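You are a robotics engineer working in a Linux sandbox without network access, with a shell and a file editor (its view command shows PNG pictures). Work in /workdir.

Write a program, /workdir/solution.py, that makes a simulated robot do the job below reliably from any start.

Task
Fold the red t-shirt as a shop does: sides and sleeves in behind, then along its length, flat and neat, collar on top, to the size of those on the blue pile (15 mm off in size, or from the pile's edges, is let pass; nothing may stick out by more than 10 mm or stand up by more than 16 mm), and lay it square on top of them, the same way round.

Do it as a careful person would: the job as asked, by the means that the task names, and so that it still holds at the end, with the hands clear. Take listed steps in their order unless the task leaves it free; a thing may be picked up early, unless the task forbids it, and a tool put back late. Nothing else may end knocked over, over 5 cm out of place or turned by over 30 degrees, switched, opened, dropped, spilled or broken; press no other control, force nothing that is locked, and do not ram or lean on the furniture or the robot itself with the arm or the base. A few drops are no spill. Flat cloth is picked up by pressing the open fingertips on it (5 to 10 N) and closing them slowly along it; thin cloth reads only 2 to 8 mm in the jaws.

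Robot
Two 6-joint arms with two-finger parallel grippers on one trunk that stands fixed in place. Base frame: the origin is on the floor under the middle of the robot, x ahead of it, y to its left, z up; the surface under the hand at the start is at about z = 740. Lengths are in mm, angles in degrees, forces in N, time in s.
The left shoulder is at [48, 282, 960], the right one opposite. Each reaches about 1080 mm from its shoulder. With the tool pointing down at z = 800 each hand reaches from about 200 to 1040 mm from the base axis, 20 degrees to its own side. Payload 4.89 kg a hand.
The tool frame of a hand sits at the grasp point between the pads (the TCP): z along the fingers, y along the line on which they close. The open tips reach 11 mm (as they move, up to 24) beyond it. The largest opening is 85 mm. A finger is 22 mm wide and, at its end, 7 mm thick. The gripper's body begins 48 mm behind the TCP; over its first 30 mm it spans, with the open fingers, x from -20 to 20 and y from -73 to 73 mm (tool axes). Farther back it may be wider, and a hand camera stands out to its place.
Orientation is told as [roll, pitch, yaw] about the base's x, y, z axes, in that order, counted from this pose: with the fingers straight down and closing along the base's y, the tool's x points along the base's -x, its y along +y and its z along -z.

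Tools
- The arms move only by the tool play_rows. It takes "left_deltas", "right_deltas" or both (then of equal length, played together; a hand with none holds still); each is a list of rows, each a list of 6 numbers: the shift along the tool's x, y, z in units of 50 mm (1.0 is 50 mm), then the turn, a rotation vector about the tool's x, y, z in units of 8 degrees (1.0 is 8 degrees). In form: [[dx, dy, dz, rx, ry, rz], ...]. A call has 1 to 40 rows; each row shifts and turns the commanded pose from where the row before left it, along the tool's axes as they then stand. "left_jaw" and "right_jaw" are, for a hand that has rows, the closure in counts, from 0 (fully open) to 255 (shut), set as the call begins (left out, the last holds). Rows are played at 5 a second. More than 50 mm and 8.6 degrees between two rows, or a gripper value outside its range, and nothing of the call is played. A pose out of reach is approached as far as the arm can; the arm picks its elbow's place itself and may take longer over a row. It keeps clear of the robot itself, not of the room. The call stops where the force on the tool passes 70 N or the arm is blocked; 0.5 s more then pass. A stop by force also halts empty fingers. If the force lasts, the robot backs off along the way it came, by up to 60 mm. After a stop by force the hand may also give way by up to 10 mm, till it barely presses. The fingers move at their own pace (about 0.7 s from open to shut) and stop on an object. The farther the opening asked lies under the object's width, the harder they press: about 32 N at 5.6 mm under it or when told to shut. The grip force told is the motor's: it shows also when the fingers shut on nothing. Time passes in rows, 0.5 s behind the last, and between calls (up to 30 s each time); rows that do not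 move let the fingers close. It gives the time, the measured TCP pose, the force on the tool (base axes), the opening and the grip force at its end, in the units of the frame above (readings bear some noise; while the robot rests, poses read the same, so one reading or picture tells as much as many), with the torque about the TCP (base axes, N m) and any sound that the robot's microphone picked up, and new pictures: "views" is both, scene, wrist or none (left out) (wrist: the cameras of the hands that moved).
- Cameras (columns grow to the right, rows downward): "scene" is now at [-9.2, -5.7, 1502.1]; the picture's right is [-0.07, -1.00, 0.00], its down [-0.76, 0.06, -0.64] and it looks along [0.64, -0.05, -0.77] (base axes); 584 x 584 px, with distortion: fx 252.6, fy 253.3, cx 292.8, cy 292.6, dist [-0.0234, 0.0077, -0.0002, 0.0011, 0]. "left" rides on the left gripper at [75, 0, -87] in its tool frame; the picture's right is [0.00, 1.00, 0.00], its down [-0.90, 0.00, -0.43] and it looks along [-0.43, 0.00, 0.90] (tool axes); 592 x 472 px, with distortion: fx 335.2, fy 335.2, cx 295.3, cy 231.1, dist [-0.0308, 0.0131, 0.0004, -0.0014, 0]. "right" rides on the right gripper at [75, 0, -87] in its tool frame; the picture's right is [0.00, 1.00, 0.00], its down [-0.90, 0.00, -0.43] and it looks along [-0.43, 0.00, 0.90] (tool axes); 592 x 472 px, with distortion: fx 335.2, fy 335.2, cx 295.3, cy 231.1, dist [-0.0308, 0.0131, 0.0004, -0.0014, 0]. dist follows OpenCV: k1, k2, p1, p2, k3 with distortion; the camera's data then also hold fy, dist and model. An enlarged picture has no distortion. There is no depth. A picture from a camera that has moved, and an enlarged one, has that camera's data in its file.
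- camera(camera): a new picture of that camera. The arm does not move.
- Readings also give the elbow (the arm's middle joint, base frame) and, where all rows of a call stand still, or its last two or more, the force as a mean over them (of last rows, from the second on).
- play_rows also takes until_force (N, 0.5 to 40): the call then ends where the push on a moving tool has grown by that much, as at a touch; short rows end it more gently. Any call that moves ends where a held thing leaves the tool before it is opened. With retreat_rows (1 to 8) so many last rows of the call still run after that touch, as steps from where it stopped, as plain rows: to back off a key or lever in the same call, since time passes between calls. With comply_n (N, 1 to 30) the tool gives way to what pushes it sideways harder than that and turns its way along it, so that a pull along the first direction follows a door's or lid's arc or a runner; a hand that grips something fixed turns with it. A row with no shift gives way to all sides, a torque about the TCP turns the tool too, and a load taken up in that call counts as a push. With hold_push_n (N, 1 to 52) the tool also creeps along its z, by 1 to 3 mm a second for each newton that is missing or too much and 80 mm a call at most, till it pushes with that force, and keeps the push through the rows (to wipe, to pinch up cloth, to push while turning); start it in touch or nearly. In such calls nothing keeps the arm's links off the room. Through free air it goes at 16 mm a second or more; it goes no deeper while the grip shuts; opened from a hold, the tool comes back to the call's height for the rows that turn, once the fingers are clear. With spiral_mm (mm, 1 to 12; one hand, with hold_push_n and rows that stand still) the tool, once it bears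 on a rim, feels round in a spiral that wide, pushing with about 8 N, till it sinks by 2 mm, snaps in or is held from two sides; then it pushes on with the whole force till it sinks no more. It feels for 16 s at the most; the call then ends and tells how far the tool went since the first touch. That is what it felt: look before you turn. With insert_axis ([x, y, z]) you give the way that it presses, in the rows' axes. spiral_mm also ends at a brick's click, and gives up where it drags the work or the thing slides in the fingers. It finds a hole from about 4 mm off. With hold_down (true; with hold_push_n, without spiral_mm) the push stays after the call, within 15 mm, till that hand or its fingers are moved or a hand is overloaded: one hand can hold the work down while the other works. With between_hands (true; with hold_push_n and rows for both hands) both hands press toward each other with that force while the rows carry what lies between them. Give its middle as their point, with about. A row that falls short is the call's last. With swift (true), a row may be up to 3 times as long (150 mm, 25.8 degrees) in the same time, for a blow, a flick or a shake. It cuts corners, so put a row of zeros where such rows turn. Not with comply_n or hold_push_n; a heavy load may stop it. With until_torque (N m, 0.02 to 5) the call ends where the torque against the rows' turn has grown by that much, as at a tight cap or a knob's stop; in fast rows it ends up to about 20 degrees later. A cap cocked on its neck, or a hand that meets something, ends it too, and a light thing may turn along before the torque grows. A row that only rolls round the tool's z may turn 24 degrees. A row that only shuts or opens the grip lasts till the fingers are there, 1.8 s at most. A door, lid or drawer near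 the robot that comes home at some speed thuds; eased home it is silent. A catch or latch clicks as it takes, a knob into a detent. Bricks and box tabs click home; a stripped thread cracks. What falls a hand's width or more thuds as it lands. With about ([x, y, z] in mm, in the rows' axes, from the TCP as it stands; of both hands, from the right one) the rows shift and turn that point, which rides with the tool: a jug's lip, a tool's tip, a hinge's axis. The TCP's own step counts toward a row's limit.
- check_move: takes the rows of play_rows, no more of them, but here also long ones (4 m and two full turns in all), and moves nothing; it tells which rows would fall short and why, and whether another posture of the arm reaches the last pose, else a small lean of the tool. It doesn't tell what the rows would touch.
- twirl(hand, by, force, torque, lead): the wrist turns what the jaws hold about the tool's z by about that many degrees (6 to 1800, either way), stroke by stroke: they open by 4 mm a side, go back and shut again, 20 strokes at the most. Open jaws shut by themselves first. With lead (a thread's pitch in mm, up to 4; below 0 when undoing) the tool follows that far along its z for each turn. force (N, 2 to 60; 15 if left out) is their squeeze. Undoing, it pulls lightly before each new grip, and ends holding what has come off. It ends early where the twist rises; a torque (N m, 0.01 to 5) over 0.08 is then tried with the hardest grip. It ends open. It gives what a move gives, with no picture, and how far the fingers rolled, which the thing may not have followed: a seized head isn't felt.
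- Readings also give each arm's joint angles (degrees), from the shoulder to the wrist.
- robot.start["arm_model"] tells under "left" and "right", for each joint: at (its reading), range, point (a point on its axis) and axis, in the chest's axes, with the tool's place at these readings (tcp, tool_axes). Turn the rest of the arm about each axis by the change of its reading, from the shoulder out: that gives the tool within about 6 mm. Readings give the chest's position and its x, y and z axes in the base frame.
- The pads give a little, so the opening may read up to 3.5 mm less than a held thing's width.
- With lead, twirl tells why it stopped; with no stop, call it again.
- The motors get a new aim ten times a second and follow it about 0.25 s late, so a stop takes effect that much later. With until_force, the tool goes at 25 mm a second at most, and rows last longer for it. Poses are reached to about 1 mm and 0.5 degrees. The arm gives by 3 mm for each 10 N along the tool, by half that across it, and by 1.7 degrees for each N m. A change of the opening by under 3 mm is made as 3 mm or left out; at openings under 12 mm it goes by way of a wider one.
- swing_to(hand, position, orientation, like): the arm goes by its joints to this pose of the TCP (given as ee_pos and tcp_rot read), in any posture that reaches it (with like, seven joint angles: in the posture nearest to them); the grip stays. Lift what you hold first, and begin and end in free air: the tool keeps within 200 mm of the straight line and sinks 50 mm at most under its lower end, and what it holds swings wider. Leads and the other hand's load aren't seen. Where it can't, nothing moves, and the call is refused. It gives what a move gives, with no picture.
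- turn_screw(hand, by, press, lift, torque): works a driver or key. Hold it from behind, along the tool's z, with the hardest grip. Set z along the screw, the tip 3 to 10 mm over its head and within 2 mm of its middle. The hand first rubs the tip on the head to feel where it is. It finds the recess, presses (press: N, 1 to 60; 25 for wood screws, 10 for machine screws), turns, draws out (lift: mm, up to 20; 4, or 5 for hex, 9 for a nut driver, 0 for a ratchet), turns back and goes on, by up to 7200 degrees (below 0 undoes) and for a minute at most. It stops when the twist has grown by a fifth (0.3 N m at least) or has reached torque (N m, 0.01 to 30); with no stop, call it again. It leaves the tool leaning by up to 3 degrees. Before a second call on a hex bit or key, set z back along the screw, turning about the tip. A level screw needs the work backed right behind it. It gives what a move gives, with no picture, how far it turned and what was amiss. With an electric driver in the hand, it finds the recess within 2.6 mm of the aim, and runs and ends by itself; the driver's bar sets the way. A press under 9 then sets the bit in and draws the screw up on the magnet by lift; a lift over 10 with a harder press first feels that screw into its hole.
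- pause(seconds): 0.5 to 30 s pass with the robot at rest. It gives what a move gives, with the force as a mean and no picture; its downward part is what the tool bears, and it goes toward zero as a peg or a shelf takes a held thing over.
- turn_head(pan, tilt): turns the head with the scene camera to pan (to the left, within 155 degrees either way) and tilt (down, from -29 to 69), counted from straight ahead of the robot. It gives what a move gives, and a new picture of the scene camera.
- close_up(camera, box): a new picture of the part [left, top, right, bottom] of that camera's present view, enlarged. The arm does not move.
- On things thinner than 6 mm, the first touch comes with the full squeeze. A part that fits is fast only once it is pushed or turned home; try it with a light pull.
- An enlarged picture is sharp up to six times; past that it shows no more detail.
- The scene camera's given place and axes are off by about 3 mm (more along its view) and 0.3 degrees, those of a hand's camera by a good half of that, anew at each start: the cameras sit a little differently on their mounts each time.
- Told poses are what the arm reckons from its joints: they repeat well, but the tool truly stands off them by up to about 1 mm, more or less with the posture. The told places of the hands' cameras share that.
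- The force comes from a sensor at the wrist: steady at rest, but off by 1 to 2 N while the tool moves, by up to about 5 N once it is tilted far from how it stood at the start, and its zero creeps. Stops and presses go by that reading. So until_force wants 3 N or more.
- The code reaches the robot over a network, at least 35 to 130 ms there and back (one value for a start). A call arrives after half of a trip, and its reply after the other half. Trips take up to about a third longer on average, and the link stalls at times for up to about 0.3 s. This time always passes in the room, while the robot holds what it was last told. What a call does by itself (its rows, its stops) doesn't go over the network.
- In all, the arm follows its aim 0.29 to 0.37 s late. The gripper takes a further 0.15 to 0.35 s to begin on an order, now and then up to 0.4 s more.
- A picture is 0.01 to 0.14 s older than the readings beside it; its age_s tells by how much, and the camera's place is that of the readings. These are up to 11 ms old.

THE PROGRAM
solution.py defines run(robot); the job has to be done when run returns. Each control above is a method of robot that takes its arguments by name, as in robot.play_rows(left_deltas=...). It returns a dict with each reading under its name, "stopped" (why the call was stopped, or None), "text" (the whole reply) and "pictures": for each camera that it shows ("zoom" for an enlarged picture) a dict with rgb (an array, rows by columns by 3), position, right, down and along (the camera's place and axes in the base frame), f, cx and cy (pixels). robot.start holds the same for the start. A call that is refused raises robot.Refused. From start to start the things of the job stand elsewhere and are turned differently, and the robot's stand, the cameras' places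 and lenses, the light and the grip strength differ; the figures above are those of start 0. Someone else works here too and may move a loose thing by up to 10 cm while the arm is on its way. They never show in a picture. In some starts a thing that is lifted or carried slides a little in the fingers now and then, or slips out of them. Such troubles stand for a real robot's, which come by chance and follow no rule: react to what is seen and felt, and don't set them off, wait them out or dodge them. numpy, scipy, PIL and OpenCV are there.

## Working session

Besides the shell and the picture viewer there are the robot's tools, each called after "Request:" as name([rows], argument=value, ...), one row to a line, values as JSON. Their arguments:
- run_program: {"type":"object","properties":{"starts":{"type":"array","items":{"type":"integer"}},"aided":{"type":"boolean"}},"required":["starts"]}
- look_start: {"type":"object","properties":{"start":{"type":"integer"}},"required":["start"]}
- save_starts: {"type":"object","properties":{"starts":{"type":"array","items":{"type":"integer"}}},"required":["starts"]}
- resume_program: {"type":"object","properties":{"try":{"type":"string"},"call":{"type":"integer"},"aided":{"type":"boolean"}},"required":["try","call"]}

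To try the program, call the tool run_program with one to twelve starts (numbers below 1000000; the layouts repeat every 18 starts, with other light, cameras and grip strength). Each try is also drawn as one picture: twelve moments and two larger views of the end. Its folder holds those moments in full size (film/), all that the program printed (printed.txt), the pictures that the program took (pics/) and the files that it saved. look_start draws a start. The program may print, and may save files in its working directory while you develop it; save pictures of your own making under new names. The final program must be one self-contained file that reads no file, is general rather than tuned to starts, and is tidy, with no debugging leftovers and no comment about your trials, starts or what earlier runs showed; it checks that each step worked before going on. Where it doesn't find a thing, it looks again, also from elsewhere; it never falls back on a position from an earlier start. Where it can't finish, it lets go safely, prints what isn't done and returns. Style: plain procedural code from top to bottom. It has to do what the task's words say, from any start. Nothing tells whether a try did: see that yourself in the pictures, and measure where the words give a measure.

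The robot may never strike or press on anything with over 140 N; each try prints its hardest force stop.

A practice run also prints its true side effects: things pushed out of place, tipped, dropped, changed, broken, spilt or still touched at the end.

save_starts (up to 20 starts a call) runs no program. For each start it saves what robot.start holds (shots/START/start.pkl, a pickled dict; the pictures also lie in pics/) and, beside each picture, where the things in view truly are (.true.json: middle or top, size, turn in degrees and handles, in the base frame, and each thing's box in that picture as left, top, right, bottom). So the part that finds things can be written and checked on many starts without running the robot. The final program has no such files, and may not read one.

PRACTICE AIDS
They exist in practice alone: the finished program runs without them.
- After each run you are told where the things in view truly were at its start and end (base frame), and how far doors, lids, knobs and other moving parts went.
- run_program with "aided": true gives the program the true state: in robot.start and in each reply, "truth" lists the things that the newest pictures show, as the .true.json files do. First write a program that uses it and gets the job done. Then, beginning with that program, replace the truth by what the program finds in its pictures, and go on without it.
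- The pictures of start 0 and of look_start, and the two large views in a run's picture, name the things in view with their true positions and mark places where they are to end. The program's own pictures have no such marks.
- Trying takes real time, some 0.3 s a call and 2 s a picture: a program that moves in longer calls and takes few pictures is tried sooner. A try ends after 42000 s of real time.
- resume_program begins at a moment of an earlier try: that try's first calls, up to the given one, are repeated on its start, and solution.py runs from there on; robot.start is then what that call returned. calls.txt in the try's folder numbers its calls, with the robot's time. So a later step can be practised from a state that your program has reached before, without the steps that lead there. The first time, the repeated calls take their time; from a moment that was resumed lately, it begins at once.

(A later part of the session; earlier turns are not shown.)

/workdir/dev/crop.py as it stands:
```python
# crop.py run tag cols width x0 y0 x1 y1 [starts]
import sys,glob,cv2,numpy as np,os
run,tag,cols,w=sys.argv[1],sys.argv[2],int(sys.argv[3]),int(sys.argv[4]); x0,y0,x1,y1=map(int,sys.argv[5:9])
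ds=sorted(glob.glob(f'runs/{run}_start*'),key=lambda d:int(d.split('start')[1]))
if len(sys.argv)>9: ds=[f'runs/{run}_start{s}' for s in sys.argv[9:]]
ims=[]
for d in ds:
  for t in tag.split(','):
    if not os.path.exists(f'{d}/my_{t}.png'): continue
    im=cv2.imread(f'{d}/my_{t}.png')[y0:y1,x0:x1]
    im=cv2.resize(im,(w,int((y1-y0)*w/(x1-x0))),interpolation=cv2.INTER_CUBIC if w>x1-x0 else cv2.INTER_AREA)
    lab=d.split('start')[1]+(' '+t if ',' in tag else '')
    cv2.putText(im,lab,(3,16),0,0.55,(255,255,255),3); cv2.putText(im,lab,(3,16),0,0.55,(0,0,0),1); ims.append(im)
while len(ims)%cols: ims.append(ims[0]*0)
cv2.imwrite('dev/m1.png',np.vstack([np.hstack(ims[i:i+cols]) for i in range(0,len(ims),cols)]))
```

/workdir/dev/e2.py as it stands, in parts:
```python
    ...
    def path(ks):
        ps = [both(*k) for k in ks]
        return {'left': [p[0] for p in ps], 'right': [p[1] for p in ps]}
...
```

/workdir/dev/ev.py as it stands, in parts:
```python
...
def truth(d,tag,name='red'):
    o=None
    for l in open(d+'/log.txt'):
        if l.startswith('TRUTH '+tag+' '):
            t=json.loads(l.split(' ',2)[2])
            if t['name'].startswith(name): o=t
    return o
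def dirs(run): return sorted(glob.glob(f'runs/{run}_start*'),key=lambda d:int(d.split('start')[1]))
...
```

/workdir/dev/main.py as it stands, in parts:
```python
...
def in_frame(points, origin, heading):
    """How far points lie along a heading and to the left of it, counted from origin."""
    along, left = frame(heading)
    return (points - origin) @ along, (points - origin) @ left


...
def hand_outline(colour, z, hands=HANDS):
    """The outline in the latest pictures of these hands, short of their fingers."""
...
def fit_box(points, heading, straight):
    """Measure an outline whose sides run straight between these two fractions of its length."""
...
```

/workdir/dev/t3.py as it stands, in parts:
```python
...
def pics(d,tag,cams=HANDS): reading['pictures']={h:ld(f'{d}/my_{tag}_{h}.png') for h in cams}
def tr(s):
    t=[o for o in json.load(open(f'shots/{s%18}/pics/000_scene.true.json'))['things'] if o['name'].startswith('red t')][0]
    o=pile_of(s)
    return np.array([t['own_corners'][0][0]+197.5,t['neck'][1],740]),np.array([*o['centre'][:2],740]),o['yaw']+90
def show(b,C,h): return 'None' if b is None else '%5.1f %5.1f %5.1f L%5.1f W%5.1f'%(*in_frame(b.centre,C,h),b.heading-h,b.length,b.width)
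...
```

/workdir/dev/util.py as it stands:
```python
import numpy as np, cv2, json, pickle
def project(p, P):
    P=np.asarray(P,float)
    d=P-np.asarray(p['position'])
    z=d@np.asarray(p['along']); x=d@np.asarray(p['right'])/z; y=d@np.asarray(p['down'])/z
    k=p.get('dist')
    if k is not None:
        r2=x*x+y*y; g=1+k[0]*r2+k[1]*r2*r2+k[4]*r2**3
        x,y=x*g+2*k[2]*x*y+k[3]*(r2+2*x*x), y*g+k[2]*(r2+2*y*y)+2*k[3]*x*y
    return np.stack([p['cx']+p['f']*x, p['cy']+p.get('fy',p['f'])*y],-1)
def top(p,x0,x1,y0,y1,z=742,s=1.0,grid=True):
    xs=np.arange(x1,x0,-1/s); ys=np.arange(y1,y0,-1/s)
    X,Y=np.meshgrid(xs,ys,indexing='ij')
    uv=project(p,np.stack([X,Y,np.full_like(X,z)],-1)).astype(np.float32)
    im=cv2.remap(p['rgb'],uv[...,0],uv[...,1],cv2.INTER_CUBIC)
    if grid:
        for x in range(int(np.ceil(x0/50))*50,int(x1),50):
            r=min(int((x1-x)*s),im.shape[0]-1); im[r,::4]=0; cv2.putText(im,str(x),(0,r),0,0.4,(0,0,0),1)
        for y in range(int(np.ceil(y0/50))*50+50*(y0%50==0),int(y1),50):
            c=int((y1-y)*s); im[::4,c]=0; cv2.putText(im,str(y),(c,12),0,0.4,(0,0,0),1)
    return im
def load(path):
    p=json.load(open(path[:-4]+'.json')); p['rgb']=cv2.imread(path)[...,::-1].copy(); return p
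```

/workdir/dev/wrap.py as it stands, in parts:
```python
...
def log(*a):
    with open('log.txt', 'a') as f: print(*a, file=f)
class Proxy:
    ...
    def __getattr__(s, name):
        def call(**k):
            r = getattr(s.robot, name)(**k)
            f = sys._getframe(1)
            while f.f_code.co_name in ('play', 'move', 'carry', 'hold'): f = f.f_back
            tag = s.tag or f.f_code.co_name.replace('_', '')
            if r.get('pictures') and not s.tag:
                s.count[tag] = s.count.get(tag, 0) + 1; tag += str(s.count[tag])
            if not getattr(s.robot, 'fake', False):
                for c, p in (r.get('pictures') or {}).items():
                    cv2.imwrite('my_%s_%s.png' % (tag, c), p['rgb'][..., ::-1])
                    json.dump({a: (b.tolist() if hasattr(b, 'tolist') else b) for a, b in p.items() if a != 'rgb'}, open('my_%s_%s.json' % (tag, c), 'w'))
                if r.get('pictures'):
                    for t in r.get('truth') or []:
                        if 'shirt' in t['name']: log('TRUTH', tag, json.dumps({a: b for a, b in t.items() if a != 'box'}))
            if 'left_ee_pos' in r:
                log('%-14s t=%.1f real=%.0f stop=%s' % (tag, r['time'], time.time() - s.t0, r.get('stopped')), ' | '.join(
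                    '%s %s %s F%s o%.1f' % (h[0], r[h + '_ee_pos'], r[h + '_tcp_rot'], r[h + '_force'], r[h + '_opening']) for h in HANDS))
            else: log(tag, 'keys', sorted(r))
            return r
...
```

```bash
cd /workdir; grep -v TRUTH runs/008_start102/log.txt | cut -c1-200 | head -48; cat runs/008_start102/calls.txt | cut -c1-200 | head -8
```

```text
variant 102 (40, 'D', 25, 12, 1)
find1 keys ['pictures', 'stopped', 'taken', 'text', 'truth']
RESULT scene_box Box(614.7 -63.7 h0.3 L398.1 W301.0 H0.0)
find2 keys ['pictures', 'stopped', 'taken', 'text', 'truth']
RESULT scene_box Box(513.1 -332.6 h2.9 L200.5 W183.5 H0.0)
measurepile    t=2.3 real=8 stop=None l [533.9, 169.3, 1031.1] [-0.1, 0.1, 0.0] F[0.4, 0.3, 0.2] o33.7 | r [513.2, -332.1, 874.2] [0.0, -0.1, 0.0] F[0.3, 0.7, 0.2] o34.4
measurepile    t=7.7 real=20 stop=stopped in row 25 (right hand): the force on the tool passed its limit at 113 N (the readings are from after the stop); the commanded pose is now the measured one l [
measurepile1   t=9.6 real=26 stop=None l [534.1, 169.4, 1030.9] [-0.1, 0.0, 0.0] F[-0.5, 0.4, -0.5] o33.7 | r [573.5, -332.3, 1055.1] [-0.1, 7.5, 0.0] F[0.1, 0.2, -0.7] o35.1
RESULT measure_pile Box(506.3 -335.2 h1.8 L200.1 W180.3 H34.6) Box(513.1 -332.6 h2.9 L200.5 W183.5 H0.0)
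measureshirt1  t=12.9 real=34 stop=None l [754.0, 7.3, 927.7] [0.0, -10.0, 0.1] F[0.1, -0.4, -0.5] o33.7 | r [451.3, -44.5, 929.4] [0.0, -0.2, 0.3] F[-0.2, -0.8, 0.3] o35.1
RESULT measure_shirt Box(608.5 -65.7 h0.1 L398.6 W294.4 H0.0)
pinch1         t=14.5 real=38 stop=None l [767.5, 24.9, 809.3] [0.3, 0.1, 0.1] F[-0.3, -0.5, 0.3] o33.7 | r [426.6, 25.4, 809.5] [0.0, 0.0, 0.3] F[0.5, 0.4, 0.5] o35.1
RESULT lies_still True
pinch          t=15.5 real=44 stop=None l [768.3, 26.0, 769.1] [-0.2, 0.1, 0.1] F[-0.1, -0.5, -0.3] o33.7 | r [426.3, 24.5, 768.0] [0.1, -0.1, -0.2] F[0.2, 0.2, 0.5] o35.1
pinch          t=17.0 real=78 stop=None l [768.3, 25.9, 765.1] [-0.2, 0.1, 0.1] F[-2.0, 0.9, 9.0] o34.0 | r [426.3, 24.6, 765.6] [0.1, -0.1, -0.2] F[-0.5, -1.6, 7.8] o31.1
pinch          t=22.9 real=307 stop=None l [768.1, 25.9, 766.0] [-0.4, -0.3, 0.1] F[-0.7, 0.1, 6.3] o3.7 | r [426.4, 25.4, 766.3] [0.0, -0.2, -0.2] F[1.5, -0.2, 6.8] o5.2
pinch          t=24.0 real=344 stop=None l [767.5, 26.0, 815.9] [0.2, 0.1, 0.1] F[-0.6, -0.1, -1.7] o3.7 | r [425.8, 24.1, 815.9] [0.1, 0.5, 0.3] F[0.2, 0.5, -0.7] o4.8
RESULT pinch True
RESULT pick_up_shirt Box(608.5 -65.7 h0.1 L398.6 W294.4 H0.0) 159.3 -182.3
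foldsides      t=27.1 real=429 stop=None l [521.4, 202.4, 1089.9] [0.3, 0.0, 65.1] F[-0.1, -0.6, -1.2] o3.7 | r [374.9, -109.2, 1089.9] [-0.1, 0.1, 64.8] F[0.3, 1.2, -0.2] o4.8
foldsides1     t=30.9 real=534 stop=None l [812.6, 65.9, 857.4] [-0.2, 0.1, 64.9] F[-0.5, -0.5, -0.9] o3.7 | r [667.0, -244.8, 855.9] [-0.2, 0.0, 65.1] F[-0.2, 0.4, 0.4] o4.8
foldsides      t=35.3 real=678 stop=None l [541.0, 192.7, 771.0] [-35.0, 0.1, 65.1] F[0.6, 0.0, -0.6] o3.7 | r [395.6, -118.7, 771.6] [-35.1, 0.0, 64.9] F[1.8, 1.3, 0.1] o4.4
foldsides      t=36.8 real=720 stop=None l [541.2, 192.6, 771.4] [-35.0, 0.1, 65.1] F[1.8, 0.4, 0.8] o20.0 | r [395.7, -118.7, 771.6] [-35.1, 0.0, 64.9] F[1.6, 1.0, 0.2] o19.6
foldsides      t=37.9 real=743 stop=None l [509.2, 208.3, 819.8] [-35.0, 0.2, 65.1] F[0.4, -0.3, -0.9] o20.4 | r [363.7, -104.2, 821.1] [-34.8, 0.0, 65.0] F[1.9, 0.6, -0.7] o19.6
RESULT fold_sides Box(556.7 8.5 h65.0 L398.6 W180.3 H0.0)
measurestrip1  t=39.6 real=749 stop=None l [616.3, 133.5, 934.5] [0.1, -0.3, 65.0] F[-0.2, 0.0, -0.6] o20.4 | r [513.0, -86.1, 934.4] [0.2, -0.1, 65.0] F[0.2, 0.8, 0.1] o19.6
RESULT measure_strip Box(558.1 9.4 h65.3 L392.9 W175.0 H0.0)
pickupstrip    t=42.8 real=757 stop=None l [513.6, 130.0, 913.5] [-0.1, -0.4, -25.0] F[0.5, -0.2, -0.4] o20.4 | r [602.5, -109.8, 914.0] [0.0, -0.1, 155.2] F[0.0, 0.1, 0.1] o19.6
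pinch2         t=44.3 real=763 stop=None l [497.2, 25.9, 808.9] [0.2, 0.4, -24.5] F[-0.2, -0.1, -0.3] o62.2 | r [610.9, -25.2, 808.9] [0.2, 0.1, 155.1] F[-0.3, 0.2, 0.4] o62.2
RESULT lies_still True
pinch          t=45.3 real=775 stop=None l [497.4, 27.3, 768.3] [-0.2, -0.3, -25.0] F[-0.3, -0.1, -0.3] o62.2 | r [611.2, -26.3, 767.5] [-0.2, 0.2, 155.6] F[0.3, 0.0, -0.4] o62.2
pinch          t=46.8 real=821 stop=None l [497.8, 26.9, 761.7] [-0.1, -0.4, -24.9] F[-2.2, 1.1, 8.5] o63.3 | r [611.3, -26.4, 762.2] [-0.3, 0.3, 155.5] F[-0.7, -0.1, 6.1] o62.5
pinch          t=49.7 real=959 stop=None l [497.8, 26.7, 768.5] [-0.2, -0.4, -25.0] F[0.4, -0.9, 6.5] o7.0 | r [611.2, -25.9, 768.7] [-0.4, 0.2, 155.5] F[0.4, -0.1, 6.6] o7.8
pinch          t=50.8 real=1017 stop=None l [496.8, 26.6, 815.7] [0.1, 0.4, -24.5] F[0.1, -0.6, -0.9] o7.0 | r [610.3, -25.7, 815.7] [0.2, 0.2, 155.5] F[0.5, 0.4, 0.3] o7.0
RESULT pinch True
RESULT pick_up_strip [5.539e+02 5.000e-01 7.400e+02] 65.3 125.0
foldontopile   t=55.5 real=1223 stop=None l [615.2, -264.6, 971.8] [25.2, -10.8, -93.4] F[0.1, -0.9, -1.4] o7.0 | r [618.9, -399.7, 970.4] [-25.5, -10.8, 96.8] F[0.5, 2.2, 0.0] o7.0
followpile1 keys ['pictures', 'stopped', 'taken', 'text', 'truth']
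RESULT scene_box Box(512.8 -332.8 h2.5 L199.7 W182.2 H0.0)
RESULT follow_pile Box(506.3 -335.2 h1.8 L200.1 W180.3 H34.6)
foldontopile   t=59.0 real=1414 stop=None l [426.3, -275.1, 813.2] [20.8, -0.1, -88.1] F[1.9, 0.4, 1.6] o7.8 | r [428.8, -399.4, 815.2] [-19.8, -0.2, 91.9] F[2.2, 1.1, 2.4] o7.0
foldontopile   t=60.5 real=1501 stop=None l [426.1, -274.7, 812.0] [20.3, 0.0, -88.1] F[0.1, 0.3, -0.4] o26.3 | r [428.7, -399.1, 814.2] [-19.8, -0.2, 91.9] F[0.8, 1.0, 0.2] o26.3
foldontopile   t=62.1 real=1549 stop=None l [385.8, -276.8, 823.3] [7.9, -0.1, -88.4] F[0.7, 0.2, -0.8] o26.3 | r [389.2, -401.8, 823.1] [-8.0, 0.1, 91.4] F[0.5, 0.2, 0.1] o26.3
foldontopile   t=63.6 real=1558 stop=None l [464.1, -273.3, 948.7] [0.1, -0.1, -88.1] F[-0.2, 0.4, -1.0] o26.3 | r [468.8, -398.4, 948.7] [0.1, 0.0, 91.9] F[0.4, -0.2, 0.2] o26.3
inspect1       t=67.3 real=1569 stop=None l [464.5, 57.0, 998.9] [0.3, -0.2, -88.1] F[-0.3, -0.7, 0.0] o26.3 | r [568.0, -335.2, 1058.4] [0.0, 7.9, -0.1] F[-0.2, 0.1, -0.1] o26.3
side           t=69.4 real=1576 stop=None l [500.0, -119.8, 916.1] [-0.1, -44.7, -88.2] F[0.0, 0.1, -0.1] o26.3 | r [568.5, -335.5, 1057.6] [0.1, 7.9, 0.0] F[0.0, -0.3, -0.2] o26.3
run            t=73.5 real=1585 stop=None l [462.7, -267.8, 949.0] [0.1, -0.2, -88.2] F[-0.4, -0.3, -0.6] o44.4 | r [468.0, -404.5, 949.1] [0.2, 0.1, 91.7] F[0.5, 0.0, 0.1] o44.4
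run            t=75.0 real=1614 stop=None l [442.3, -269.8, 810.6] [0.0, -0.2, -88.2] F[-3.1, 0.8, 6.6] o45.1 | r [446.6, -404.6, 809.8] [0.1, 0.1, 91.7] F[0.3, 1.5, 8.4] o44.8
1 0.1 s camera
2 0.3 s camera
3 2.3 s play_rows
4 7.7 s play_rows
5 9.6 s play_rows
6 12.9 s play_rows
7 14.5 s play_rows
8 15.5 s play_rows
```

```bash
cd /workdir; python3 dev/ev.py 008 inspect1_right 796; python3 dev/crop.py 008 side_left 4 440 100 120 500 330; for s in $(seq 100 111); do echo "$s $(grep variant runs/008_start$s/log.txt | cut -d' ' -f3-) $(grep 'TRUTH.*red t' runs/008_start$s/log.txt | grep -E 'TRUTH (measurestrip|inspect|pat)' | sed -E 's/TRUTH (\S+) .*"top_z": ([0-9.]+).*/\1 \2/' | tr '\n' ' ') | $(grep -B1 'RESULT pinch' runs/008_start$s/log.txt | grep -oE ' o[0-9.]+' | tr -d '\n')"; done
```

```text
100 (40, 'B', 25, 15, 1)  |  o3.4 o4.2 o7.2 o6.5
101 (40, 'C', 25, 15, 0)  |  o3.2 o3.6 o7.2 o7.2
102 (40, 'D', 25, 12, 1)  |  o3.7 o4.8 o7.0 o7.0
103 (0, 'B', 18, 15, 1)  |  o3.2 o3.2 o6.4 o6.7
104 (0, 'C', 25, 18, 1)  |  o2.9 o4.0 o6.1 o6.5
105 (0, 'D', 18, 18, 0)  |  o3.3 o4.0 o7.3 o6.3
106 (40, 'A', 25, 24, 1)  |  o3.6 o3.3 o7.2 o6.9
107 (40, 'B', 18, 12, 0)  |  o4.0 o3.6 o7.6 o6.5
108 (40, 'C', 18, 24, 1)  |  o3.2 o3.5 o7.7 o6.7
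109 (40, 'D', 25, 18, 0)  |  o4.0 o4.4 o7.1 o6.7
110 (0, 'B', 25, 12, 0)  |  o3.2 o3.2 o6.8 o7.6
111 (40, 'B', 25, 18, 1)  |  o3.6 o4.8 o6.9 o6.9Traceback (most recent call last):
  File "/workdir/dev/ev.py", line 25, in <module>
    cv2.imwrite('dev/t.png',np.vstack([np.hstack(ims[i:i+4]) for i in range(0,len(ims),4)])[...,::-1])
                            ~~~~~~~~~^^^^^^^^^^^^^^^^^^^^^^^^^^^^^^^^^^^^^^^^^^^^^^^^^^^^^^
    return _nx.concatenate(arrs, 0, dtype=dtype, casting=casting)
           ~~~~~~~~~~~~~~~^^^^^^^^^^^^^^^^^^^^^^^^^^^^^^^^^^^^^^^
ValueError: need at least one array to concatenate
Traceback (most recent call last):
  File "/workdir/dev/crop.py", line 15, in <module>
    cv2.imwrite('dev/m1.png',np.vstack([np.hstack(ims[i:i+cols]) for i in range(0,len(ims),cols)]))
                             ~~~~~~~~~^^^^^^^^^^^^^^^^^^^^^^^^^^^^^^^^^^^^^^^^^^^^^^^^^^^^^^^^^^^^
ValueError: need at least one array to concatenate
```

View /workdir/dev/t.png

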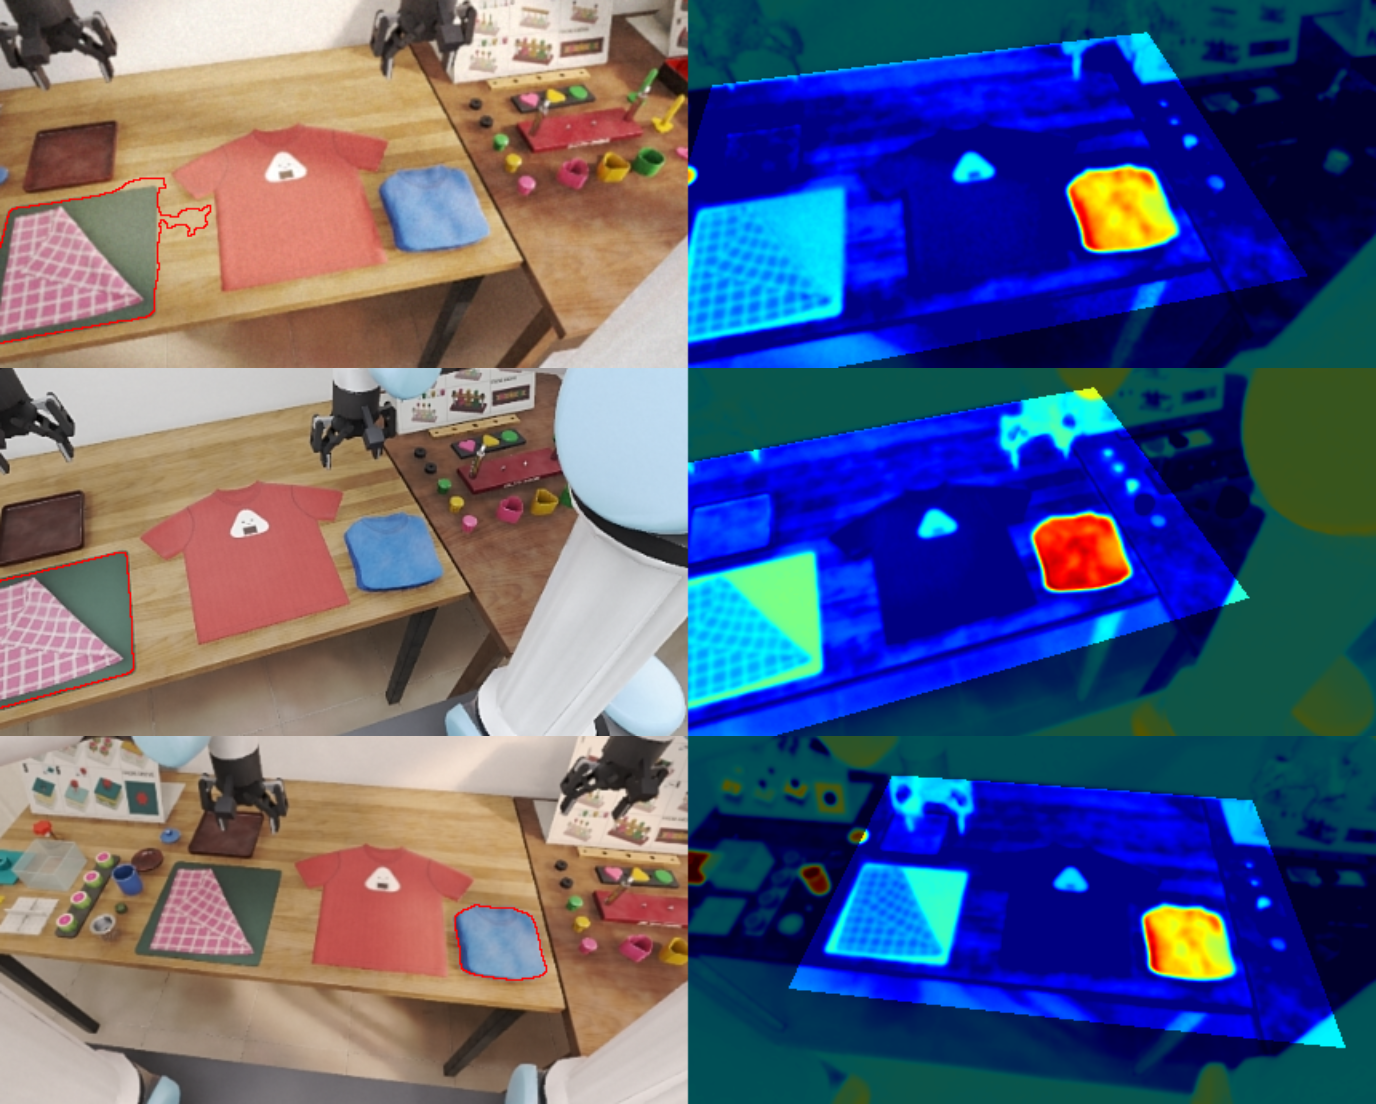

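```bash
cd /workdir; ls runs/008_start100/pics | tr '\n' ' '; cat runs/008_start100/calls.txt | tr '\n' ';'; cat runs/008_start100/pics/*_right.json | head -c 600
```

```text
000_left.json 000_left.png 000_right.json 000_right.png 000_scene.json 000_scene.png 001_scene.json 001_scene.png 002_scene.json 002_scene.png 006_left.json 006_left.png 006_right.json 006_right.png 006_scene.json 006_scene.png 007_left.json 007_left.png 007_right.json 007_right.png 008_left.json 008_left.png 008_right.json 008_right.png 016_left.json 016_left.png 016_right.json 016_right.png 022_left.json 022_left.png 022_right.json 022_right.png 025_left.json 025_left.png 025_right.json 025_right.png 033_scene.json 033_scene.png 039_left.json 039_left.png 039_right.json 039_right.png 043_left.json 043_left.png 043_right.json 043_right.png 049_left.json 049_left.png 049_right.json 049_right.png 053_left.json 053_left.png 053_right.json 053_right.png 055_left.json 055_left.png 055_right.json 055_right.png 1 0.1 s camera;2 0.4 s camera;3 2.1 s play_rows;4 7.0 s play_rows;5 9.2 s play_rows;6 12.7 s play_rows;7 14.4 s play_rows;8 15.5 s play_rows;9 17.1 s play_rows;10 19.9 s play_rows;11 21.0 s play_rows;12 24.2 s play_rows;13 28.0 s play_rows;14 32.5 s play_rows;15 33.9 s play_rows;16 35.2 s play_rows;17 37.0 s play_rows;18 40.3 s play_rows;19 42.6 s play_rows;20 43.7 s play_rows;21 45.3 s play_rows;22 48.5 s play_rows;23 49.6 s play_rows;24 54.4 s play_rows;25 54.5 s camera;26 58.2 s play_rows;27 59.8 s play_rows;28 61.4 s play_rows;29 63.0 s play_rows;30 66.7 s play_rows;31 68.4 s play_rows;32 69.8 s play_rows;33 71.9 s play_rows;34 75.9 s play_rows;35 77.5 s play_rows;36 78.9 s play_rows;37 80.1 s play_rows;38 81.9 s play_rows;39 83.3 s play_rows;40 84.5 s play_rows;41 85.9 s play_rows;42 89.7 s play_rows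;{"position": [524.6, -310.7, 1109.4], "right": [0.0002, 1.0, -0.0002], "down": [0.9028, 0.0, 0.4301], "along": [0.4301, -0.0004, -0.9028], "f": 335.2, "cx": 295.3, "cy": 231.1, "fy": 335.2, "dist": [-0.0308, 0.0131, 0.0004, -0.0014, 0], "model": "radial", "age_s": 0.046}{"position": [547.5, -317.0, 1157.2], "right": [-0.0003, 1.0, -0.0031], "down": [0.9527, 0.0012, 0.3038], "along": [0.3038, -0.0028, -0.9527], "f": 335.2, "cx": 295.3, "cy": 231.1, "fy": 335.2, "dist": [-0.0308, 0.0131, 0.0004, -0.0014, 0], "model": "radial", "age_s": 0.023}{"position": [422.1, -39.6, 1016.8], "right": [-0.0002
```

```bash
cd /workdir; sed -i "s/if not getattr(s.robot, 'fake', False):/if type(s.robot).__name__ != 'Fake':/" dev/wrap.py
cat > dev/link.py <<'EOF'
# link.py run : name the pictures in pics/ as the dev layer would
import sys,glob,os,shutil
tags=['measurepile1','measureshirt1','pinch1','foldsides1','measurestrip1','pinch2','inspect1','side','pat0','pat1','inspect2','side2']
for d in glob.glob(f'runs/{sys.argv[1]}_start*'):
    ns=sorted(os.path.basename(f)[:3] for f in glob.glob(d+'/pics/*_right.png'))[1:]
    pairs=list(zip(ns,tags))
    sc=sorted(os.path.basename(f)[:3] for f in glob.glob(d+'/pics/*_scene.png'))
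    pairs+= [(sc[1],'find1'),(sc[2],'find2'),(sc[-1],'followpile1')]
    for n,t in pairs:
        for f in glob.glob(f'{d}/pics/{n}_*'): shutil.copy(f,f'{d}/my_{t}_'+os.path.basename(f)[4:])
EOF
python3 dev/link.py 008; python3 dev/ev.py 008 inspect1_right 796; python3 dev/crop.py 008 side_left 4 440 100 120 500 330
```

```text
(no output)
```

View /workdir/dev/t.png

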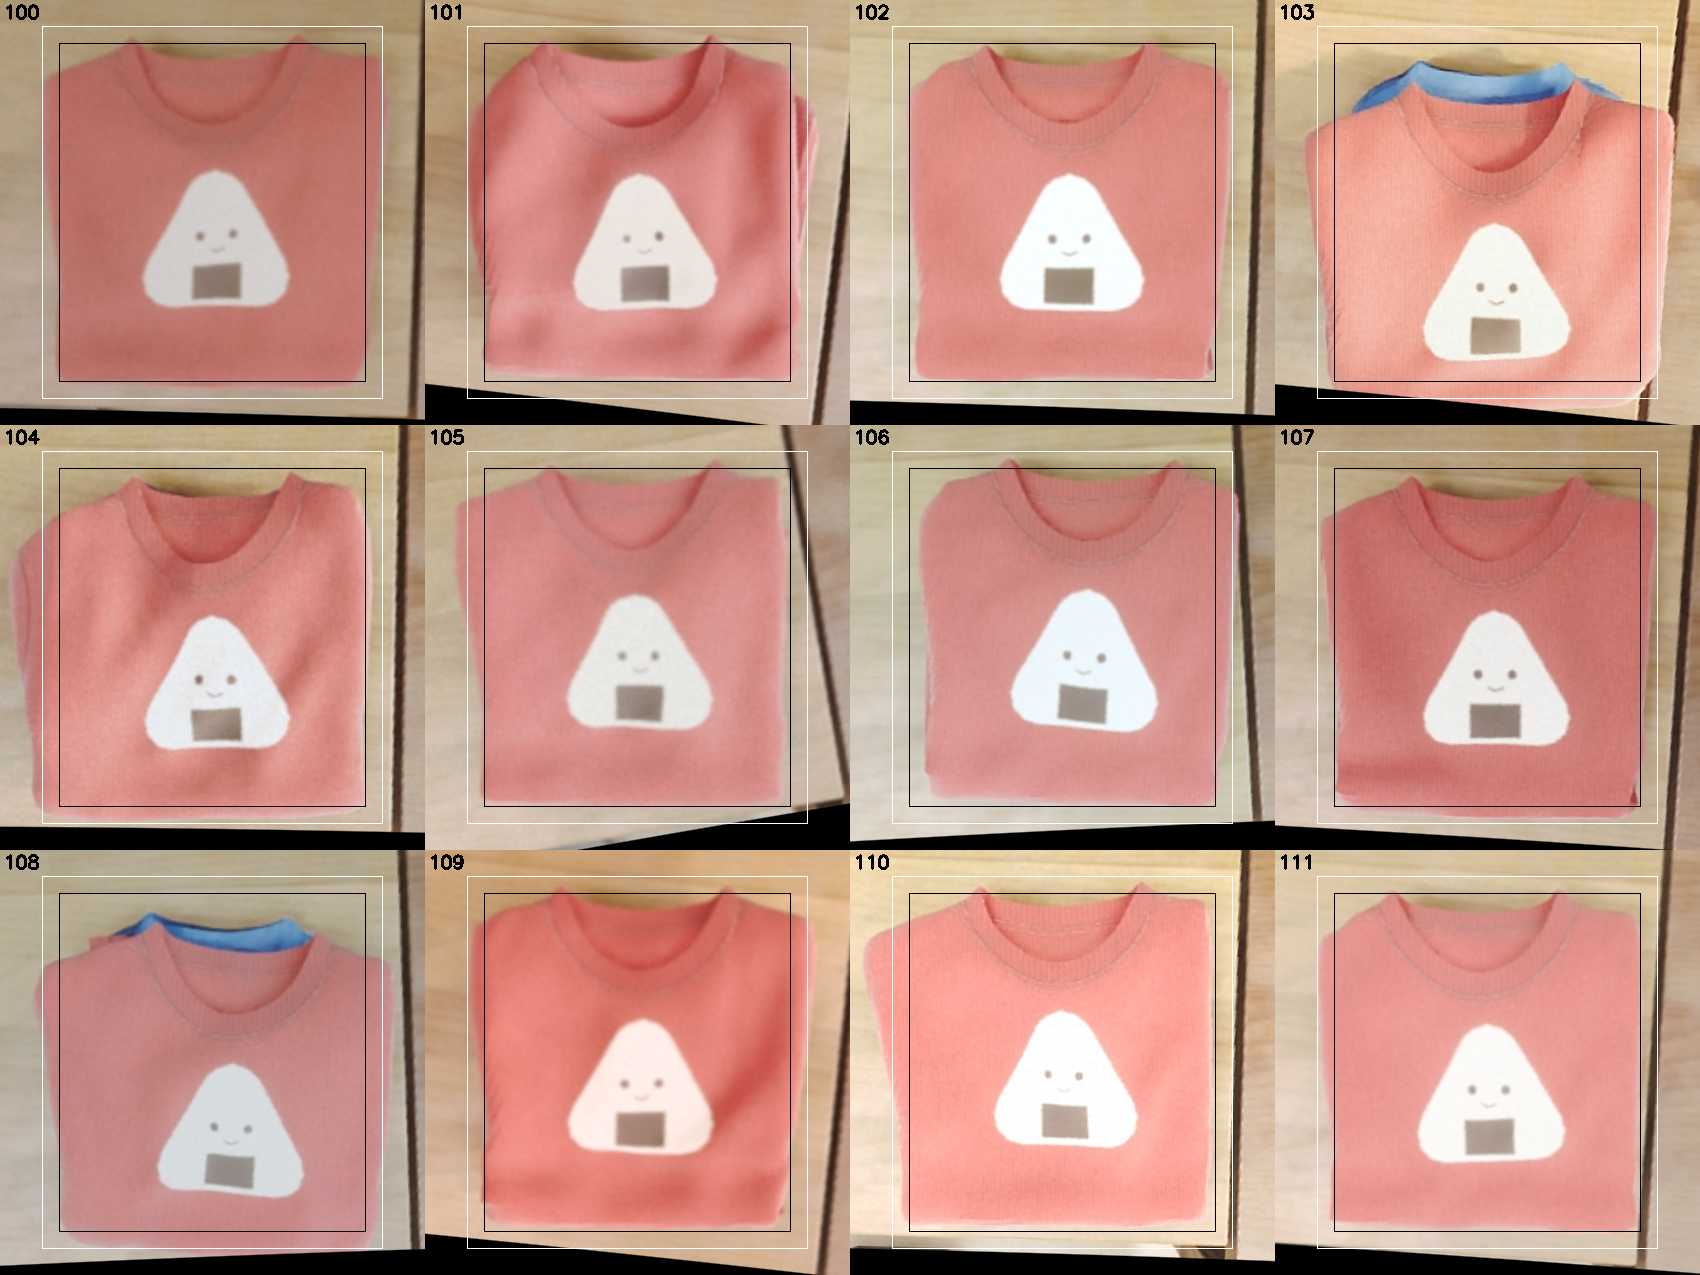

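```bash
cd /workdir; cat > dev/prof.py <<'EOF'
from t3 import *
import re
def sides(u,v,at,w=8):
    k=abs(u-at)<w
    if k.sum()<4 or v[k].max()<50 or v[k].min()>-50: return np.nan,np.nan
    return np.median(v[k&(v>v[k].max()-6)]),-np.median(v[k&(v<v[k].min()+6)])
for run in sys.argv[1:]:
  for d in dirs(run):
    s=int(d.split('start')[1]); C,P,psi=tr(s); old=run=='005'
    var=[l for l in open(d+'/log.txt') if l.startswith('variant')]; var=var[0].split(' ',2)[2].strip() if var else ''
    try:
        pics(d,'strip' if old else 'measurestrip1'); st=fit_box(hand_outline('red',746),65,(.05,.8)); u,v=in_frame(st.points,st.centre,st.heading); u+=st.length/2
        a=[sum(sides(u,v,x)) for x in (20,70,230,290,345)]
        t=truth(d,'strip' if old else 'measurestrip1')
        pics(d,'top' if old else 'inspect1',['right']); u,v=in_frame(hand_outline('red',799,['right']),P,psi)
        b=[sides(u,v,x) for x in (-75,-30,15,55)]
        t2=truth(d,'top' if old else 'inspect1')
        hem=lambda t:(np.linalg.norm(np.subtract(*t['own_corners'][:2]))+301)/2
        print('%3d %-26s strip'%(s,var),' '.join('%3.0f'%x for x in a),'| packet',' '.join('%3.0f'%sum(x) for x in b),'| box %4.0f %3.0f %4.0f %3.0f W%3.0f'%(u.min(),u.max(),v.min(),v.max(),np.ptp(v)),
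          '| hem %3.0f>%3.0f top %2.0f>%2.0f'%(hem(t),hem(t2),t['top_z']-740,t2['top_z']-781) if t and t2 else '')
    except FileNotFoundError: print(s,var,'incomplete')
EOF
python3 dev/prof.py 005 008; python3 dev/crop.py 008 followpile1_scene 6 300 330 170 470 340
```

```text
  0 (34, 55, 0, 1, 0, 'up')    strip 173 172 166 165 165 | packet 161 163 179 188 | box  -98 100  -92  98 W190 | hem 179>196 top 20>37
  1 (34, 55, 0, 0, 0, 'wipe')  strip 172 172 168 165 159 | packet 168 165 172 176 | box  -94 115  -83  96 W179 | hem 181>192 top 23>36
  2 (43, 55, 0, 0, 0, 'up')    strip 169 168 169 171 171 | packet 159 166 177 180 | box  -96 101  -94  88 W182 | hem 180>186 top 20>34
  3 (25, 70, 0, 1, 0, 'wipe')  strip 172 172 171 172 172 | packet 166 169 177 183 | box  -93 108  -87  97 W184 | hem 179>193 top 20>31
  4 (34, 70, 0, 0, 0, 'up')    strip 173 171 169 171 173 | packet 166 171 184 184 | box  -99 106  -89  98 W187 | hem 181>193 top 22>33
  5 (43, 70, 0, 0, 0, 'wipe')  strip 174 173 173 174 175 | packet 170 173 196 203 | box  -95 106 -107  97 W205 | hem 183>212 top 20>38
  6 (34, 55, 10, 0, 0, 'up')   strip 172 171 172 174 173 | packet 170 172 181 184 | box  -96 101  -92  94 W186 | hem 180>195 top 20>33
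  7 (34, 62, 0, 0, 0, 'wipe')  strip 171 170 170 172 173 | packet 166 170 182 188 | box  -94 107  -92  97 W189 | hem 181>193 top 20>33
  8 (43, 62, 0, 0, 0, 'up')    strip 171 170 165 167 167 | packet 160 167 179 189 | box  -94 103  -97  94 W191 | hem 179>189 top 20>33
  9 (25, 62, 15, 0, 0, 'wipe') strip 172 170 168 168 169 | packet 163 167 174 177 | box  -95 104  -90  89 W179 | hem 179>178 top 20>30
 10 (43, 62, 8, 0, 0, 'up')    strip 169 170 167 169 170 | packet 162 167 179 180 | box  -94 100  -90  92 W182 | hem 178>182 top 20>34
 11 (34, 62, 0, 0, 5, 'wipe')  strip 171 169 171 173 173 | packet 168 170 182 188 | box  -96 105  -91  99 W190 | hem 180>200 top 21>45
100 (40, 'B', 25, 15, 1)       strip 184 184 182 183 185 | packet 182 184 195 200 | box -103 102 -102 100 W202 
101 (40, 'C', 25, 15, 0)       strip 184 182 185 187 184 | packet 181 186 200 198 | box  -98 103 -104 100 W204 
102 (40, 'D', 25, 12, 1)       strip 174 173 177 177 177 | packet 171 177 186 187 | box  -98  99  -98  90 W189 
103 (0, 'B', 18, 15, 1)        strip 187 188 188 189 190 | packet 193 201 211 207 | box -118  78 -110 108 W218 
104 (0, 'C', 25, 18, 1)        strip 195 195 191 189 181 | packet 191 198 208 202 | box -106  95  -92 118 W210 
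105 (0, 'D', 18, 18, 0)        strip 183 183 180 177 176 | packet 173 174 186 191 | box  -99 102  -87 106 W193 
106 (40, 'A', 25, 24, 1)       strip 175 175 176 175 175 | packet 169 175 178 186 | box  -98 103 -104  83 W187 
107 (40, 'B', 18, 12, 0)       strip 180 179 181 180 180 | packet 176 178 187 194 | box -105  94  -98  97 W195 
108 (40, 'C', 18, 24, 1)       strip 187 191 190 190 188 | packet 184 195 204 202 | box -110  81 -105 104 W209 
109 (40, 'D', 25, 18, 0)       strip 180 181 179 180 181 | packet 177 181 193 199 | box  -97 102 -103  98 W200 
110 (0, 'B', 25, 12, 0)        strip 182 181 184 184 185 | packet 177 181 192 200 | box  -95 103  -86 116 W202 
111 (40, 'B', 25, 18, 1)       strip 173 174 180 179 182 | packet 176 179 185 187 | box  -99 100  -89  99 W188 
```

View /workdir/dev/m1.png

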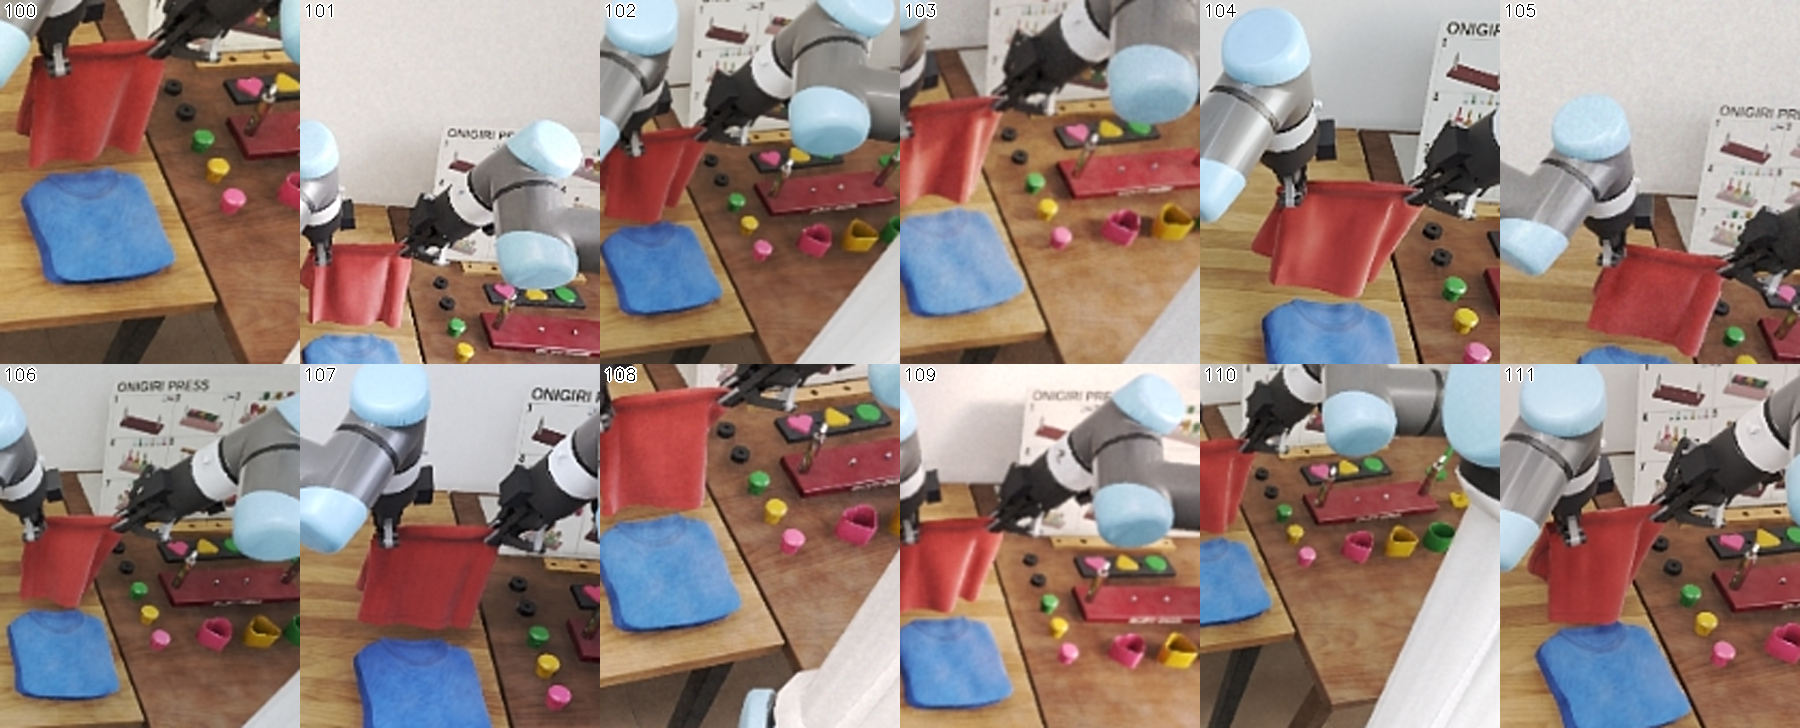

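```bash
cd /workdir; python3 - <<'EOF'
import sys; sys.path.insert(0,'dev')
from t3 import *
ims=[]
for s in (102,106,111,100,107,109):
    d=f'runs/008_start{s}'
    import os
    row=[]
    for t in ('side','pat1','side2'):
        f=f'{d}/my_{t}_left.png'
        im=cv2.imread(f) if os.path.exists(f) else np.zeros((472,592,3),np.uint8)
        im=im[110:270,150:450] if t!='pat1' else im[0:316,0:592]
        im=cv2.resize(im,(600,320),interpolation=cv2.INTER_CUBIC)[::-1].copy(); cv2.putText(im,f'{s} {t}',(3,18),0,0.6,(0,0,0),2); row.append(im)
    ims.append(np.hstack(row))
cv2.imwrite('dev/m1.png',np.vstack(ims[:4]))
EOF
```

```text
(no output)
```

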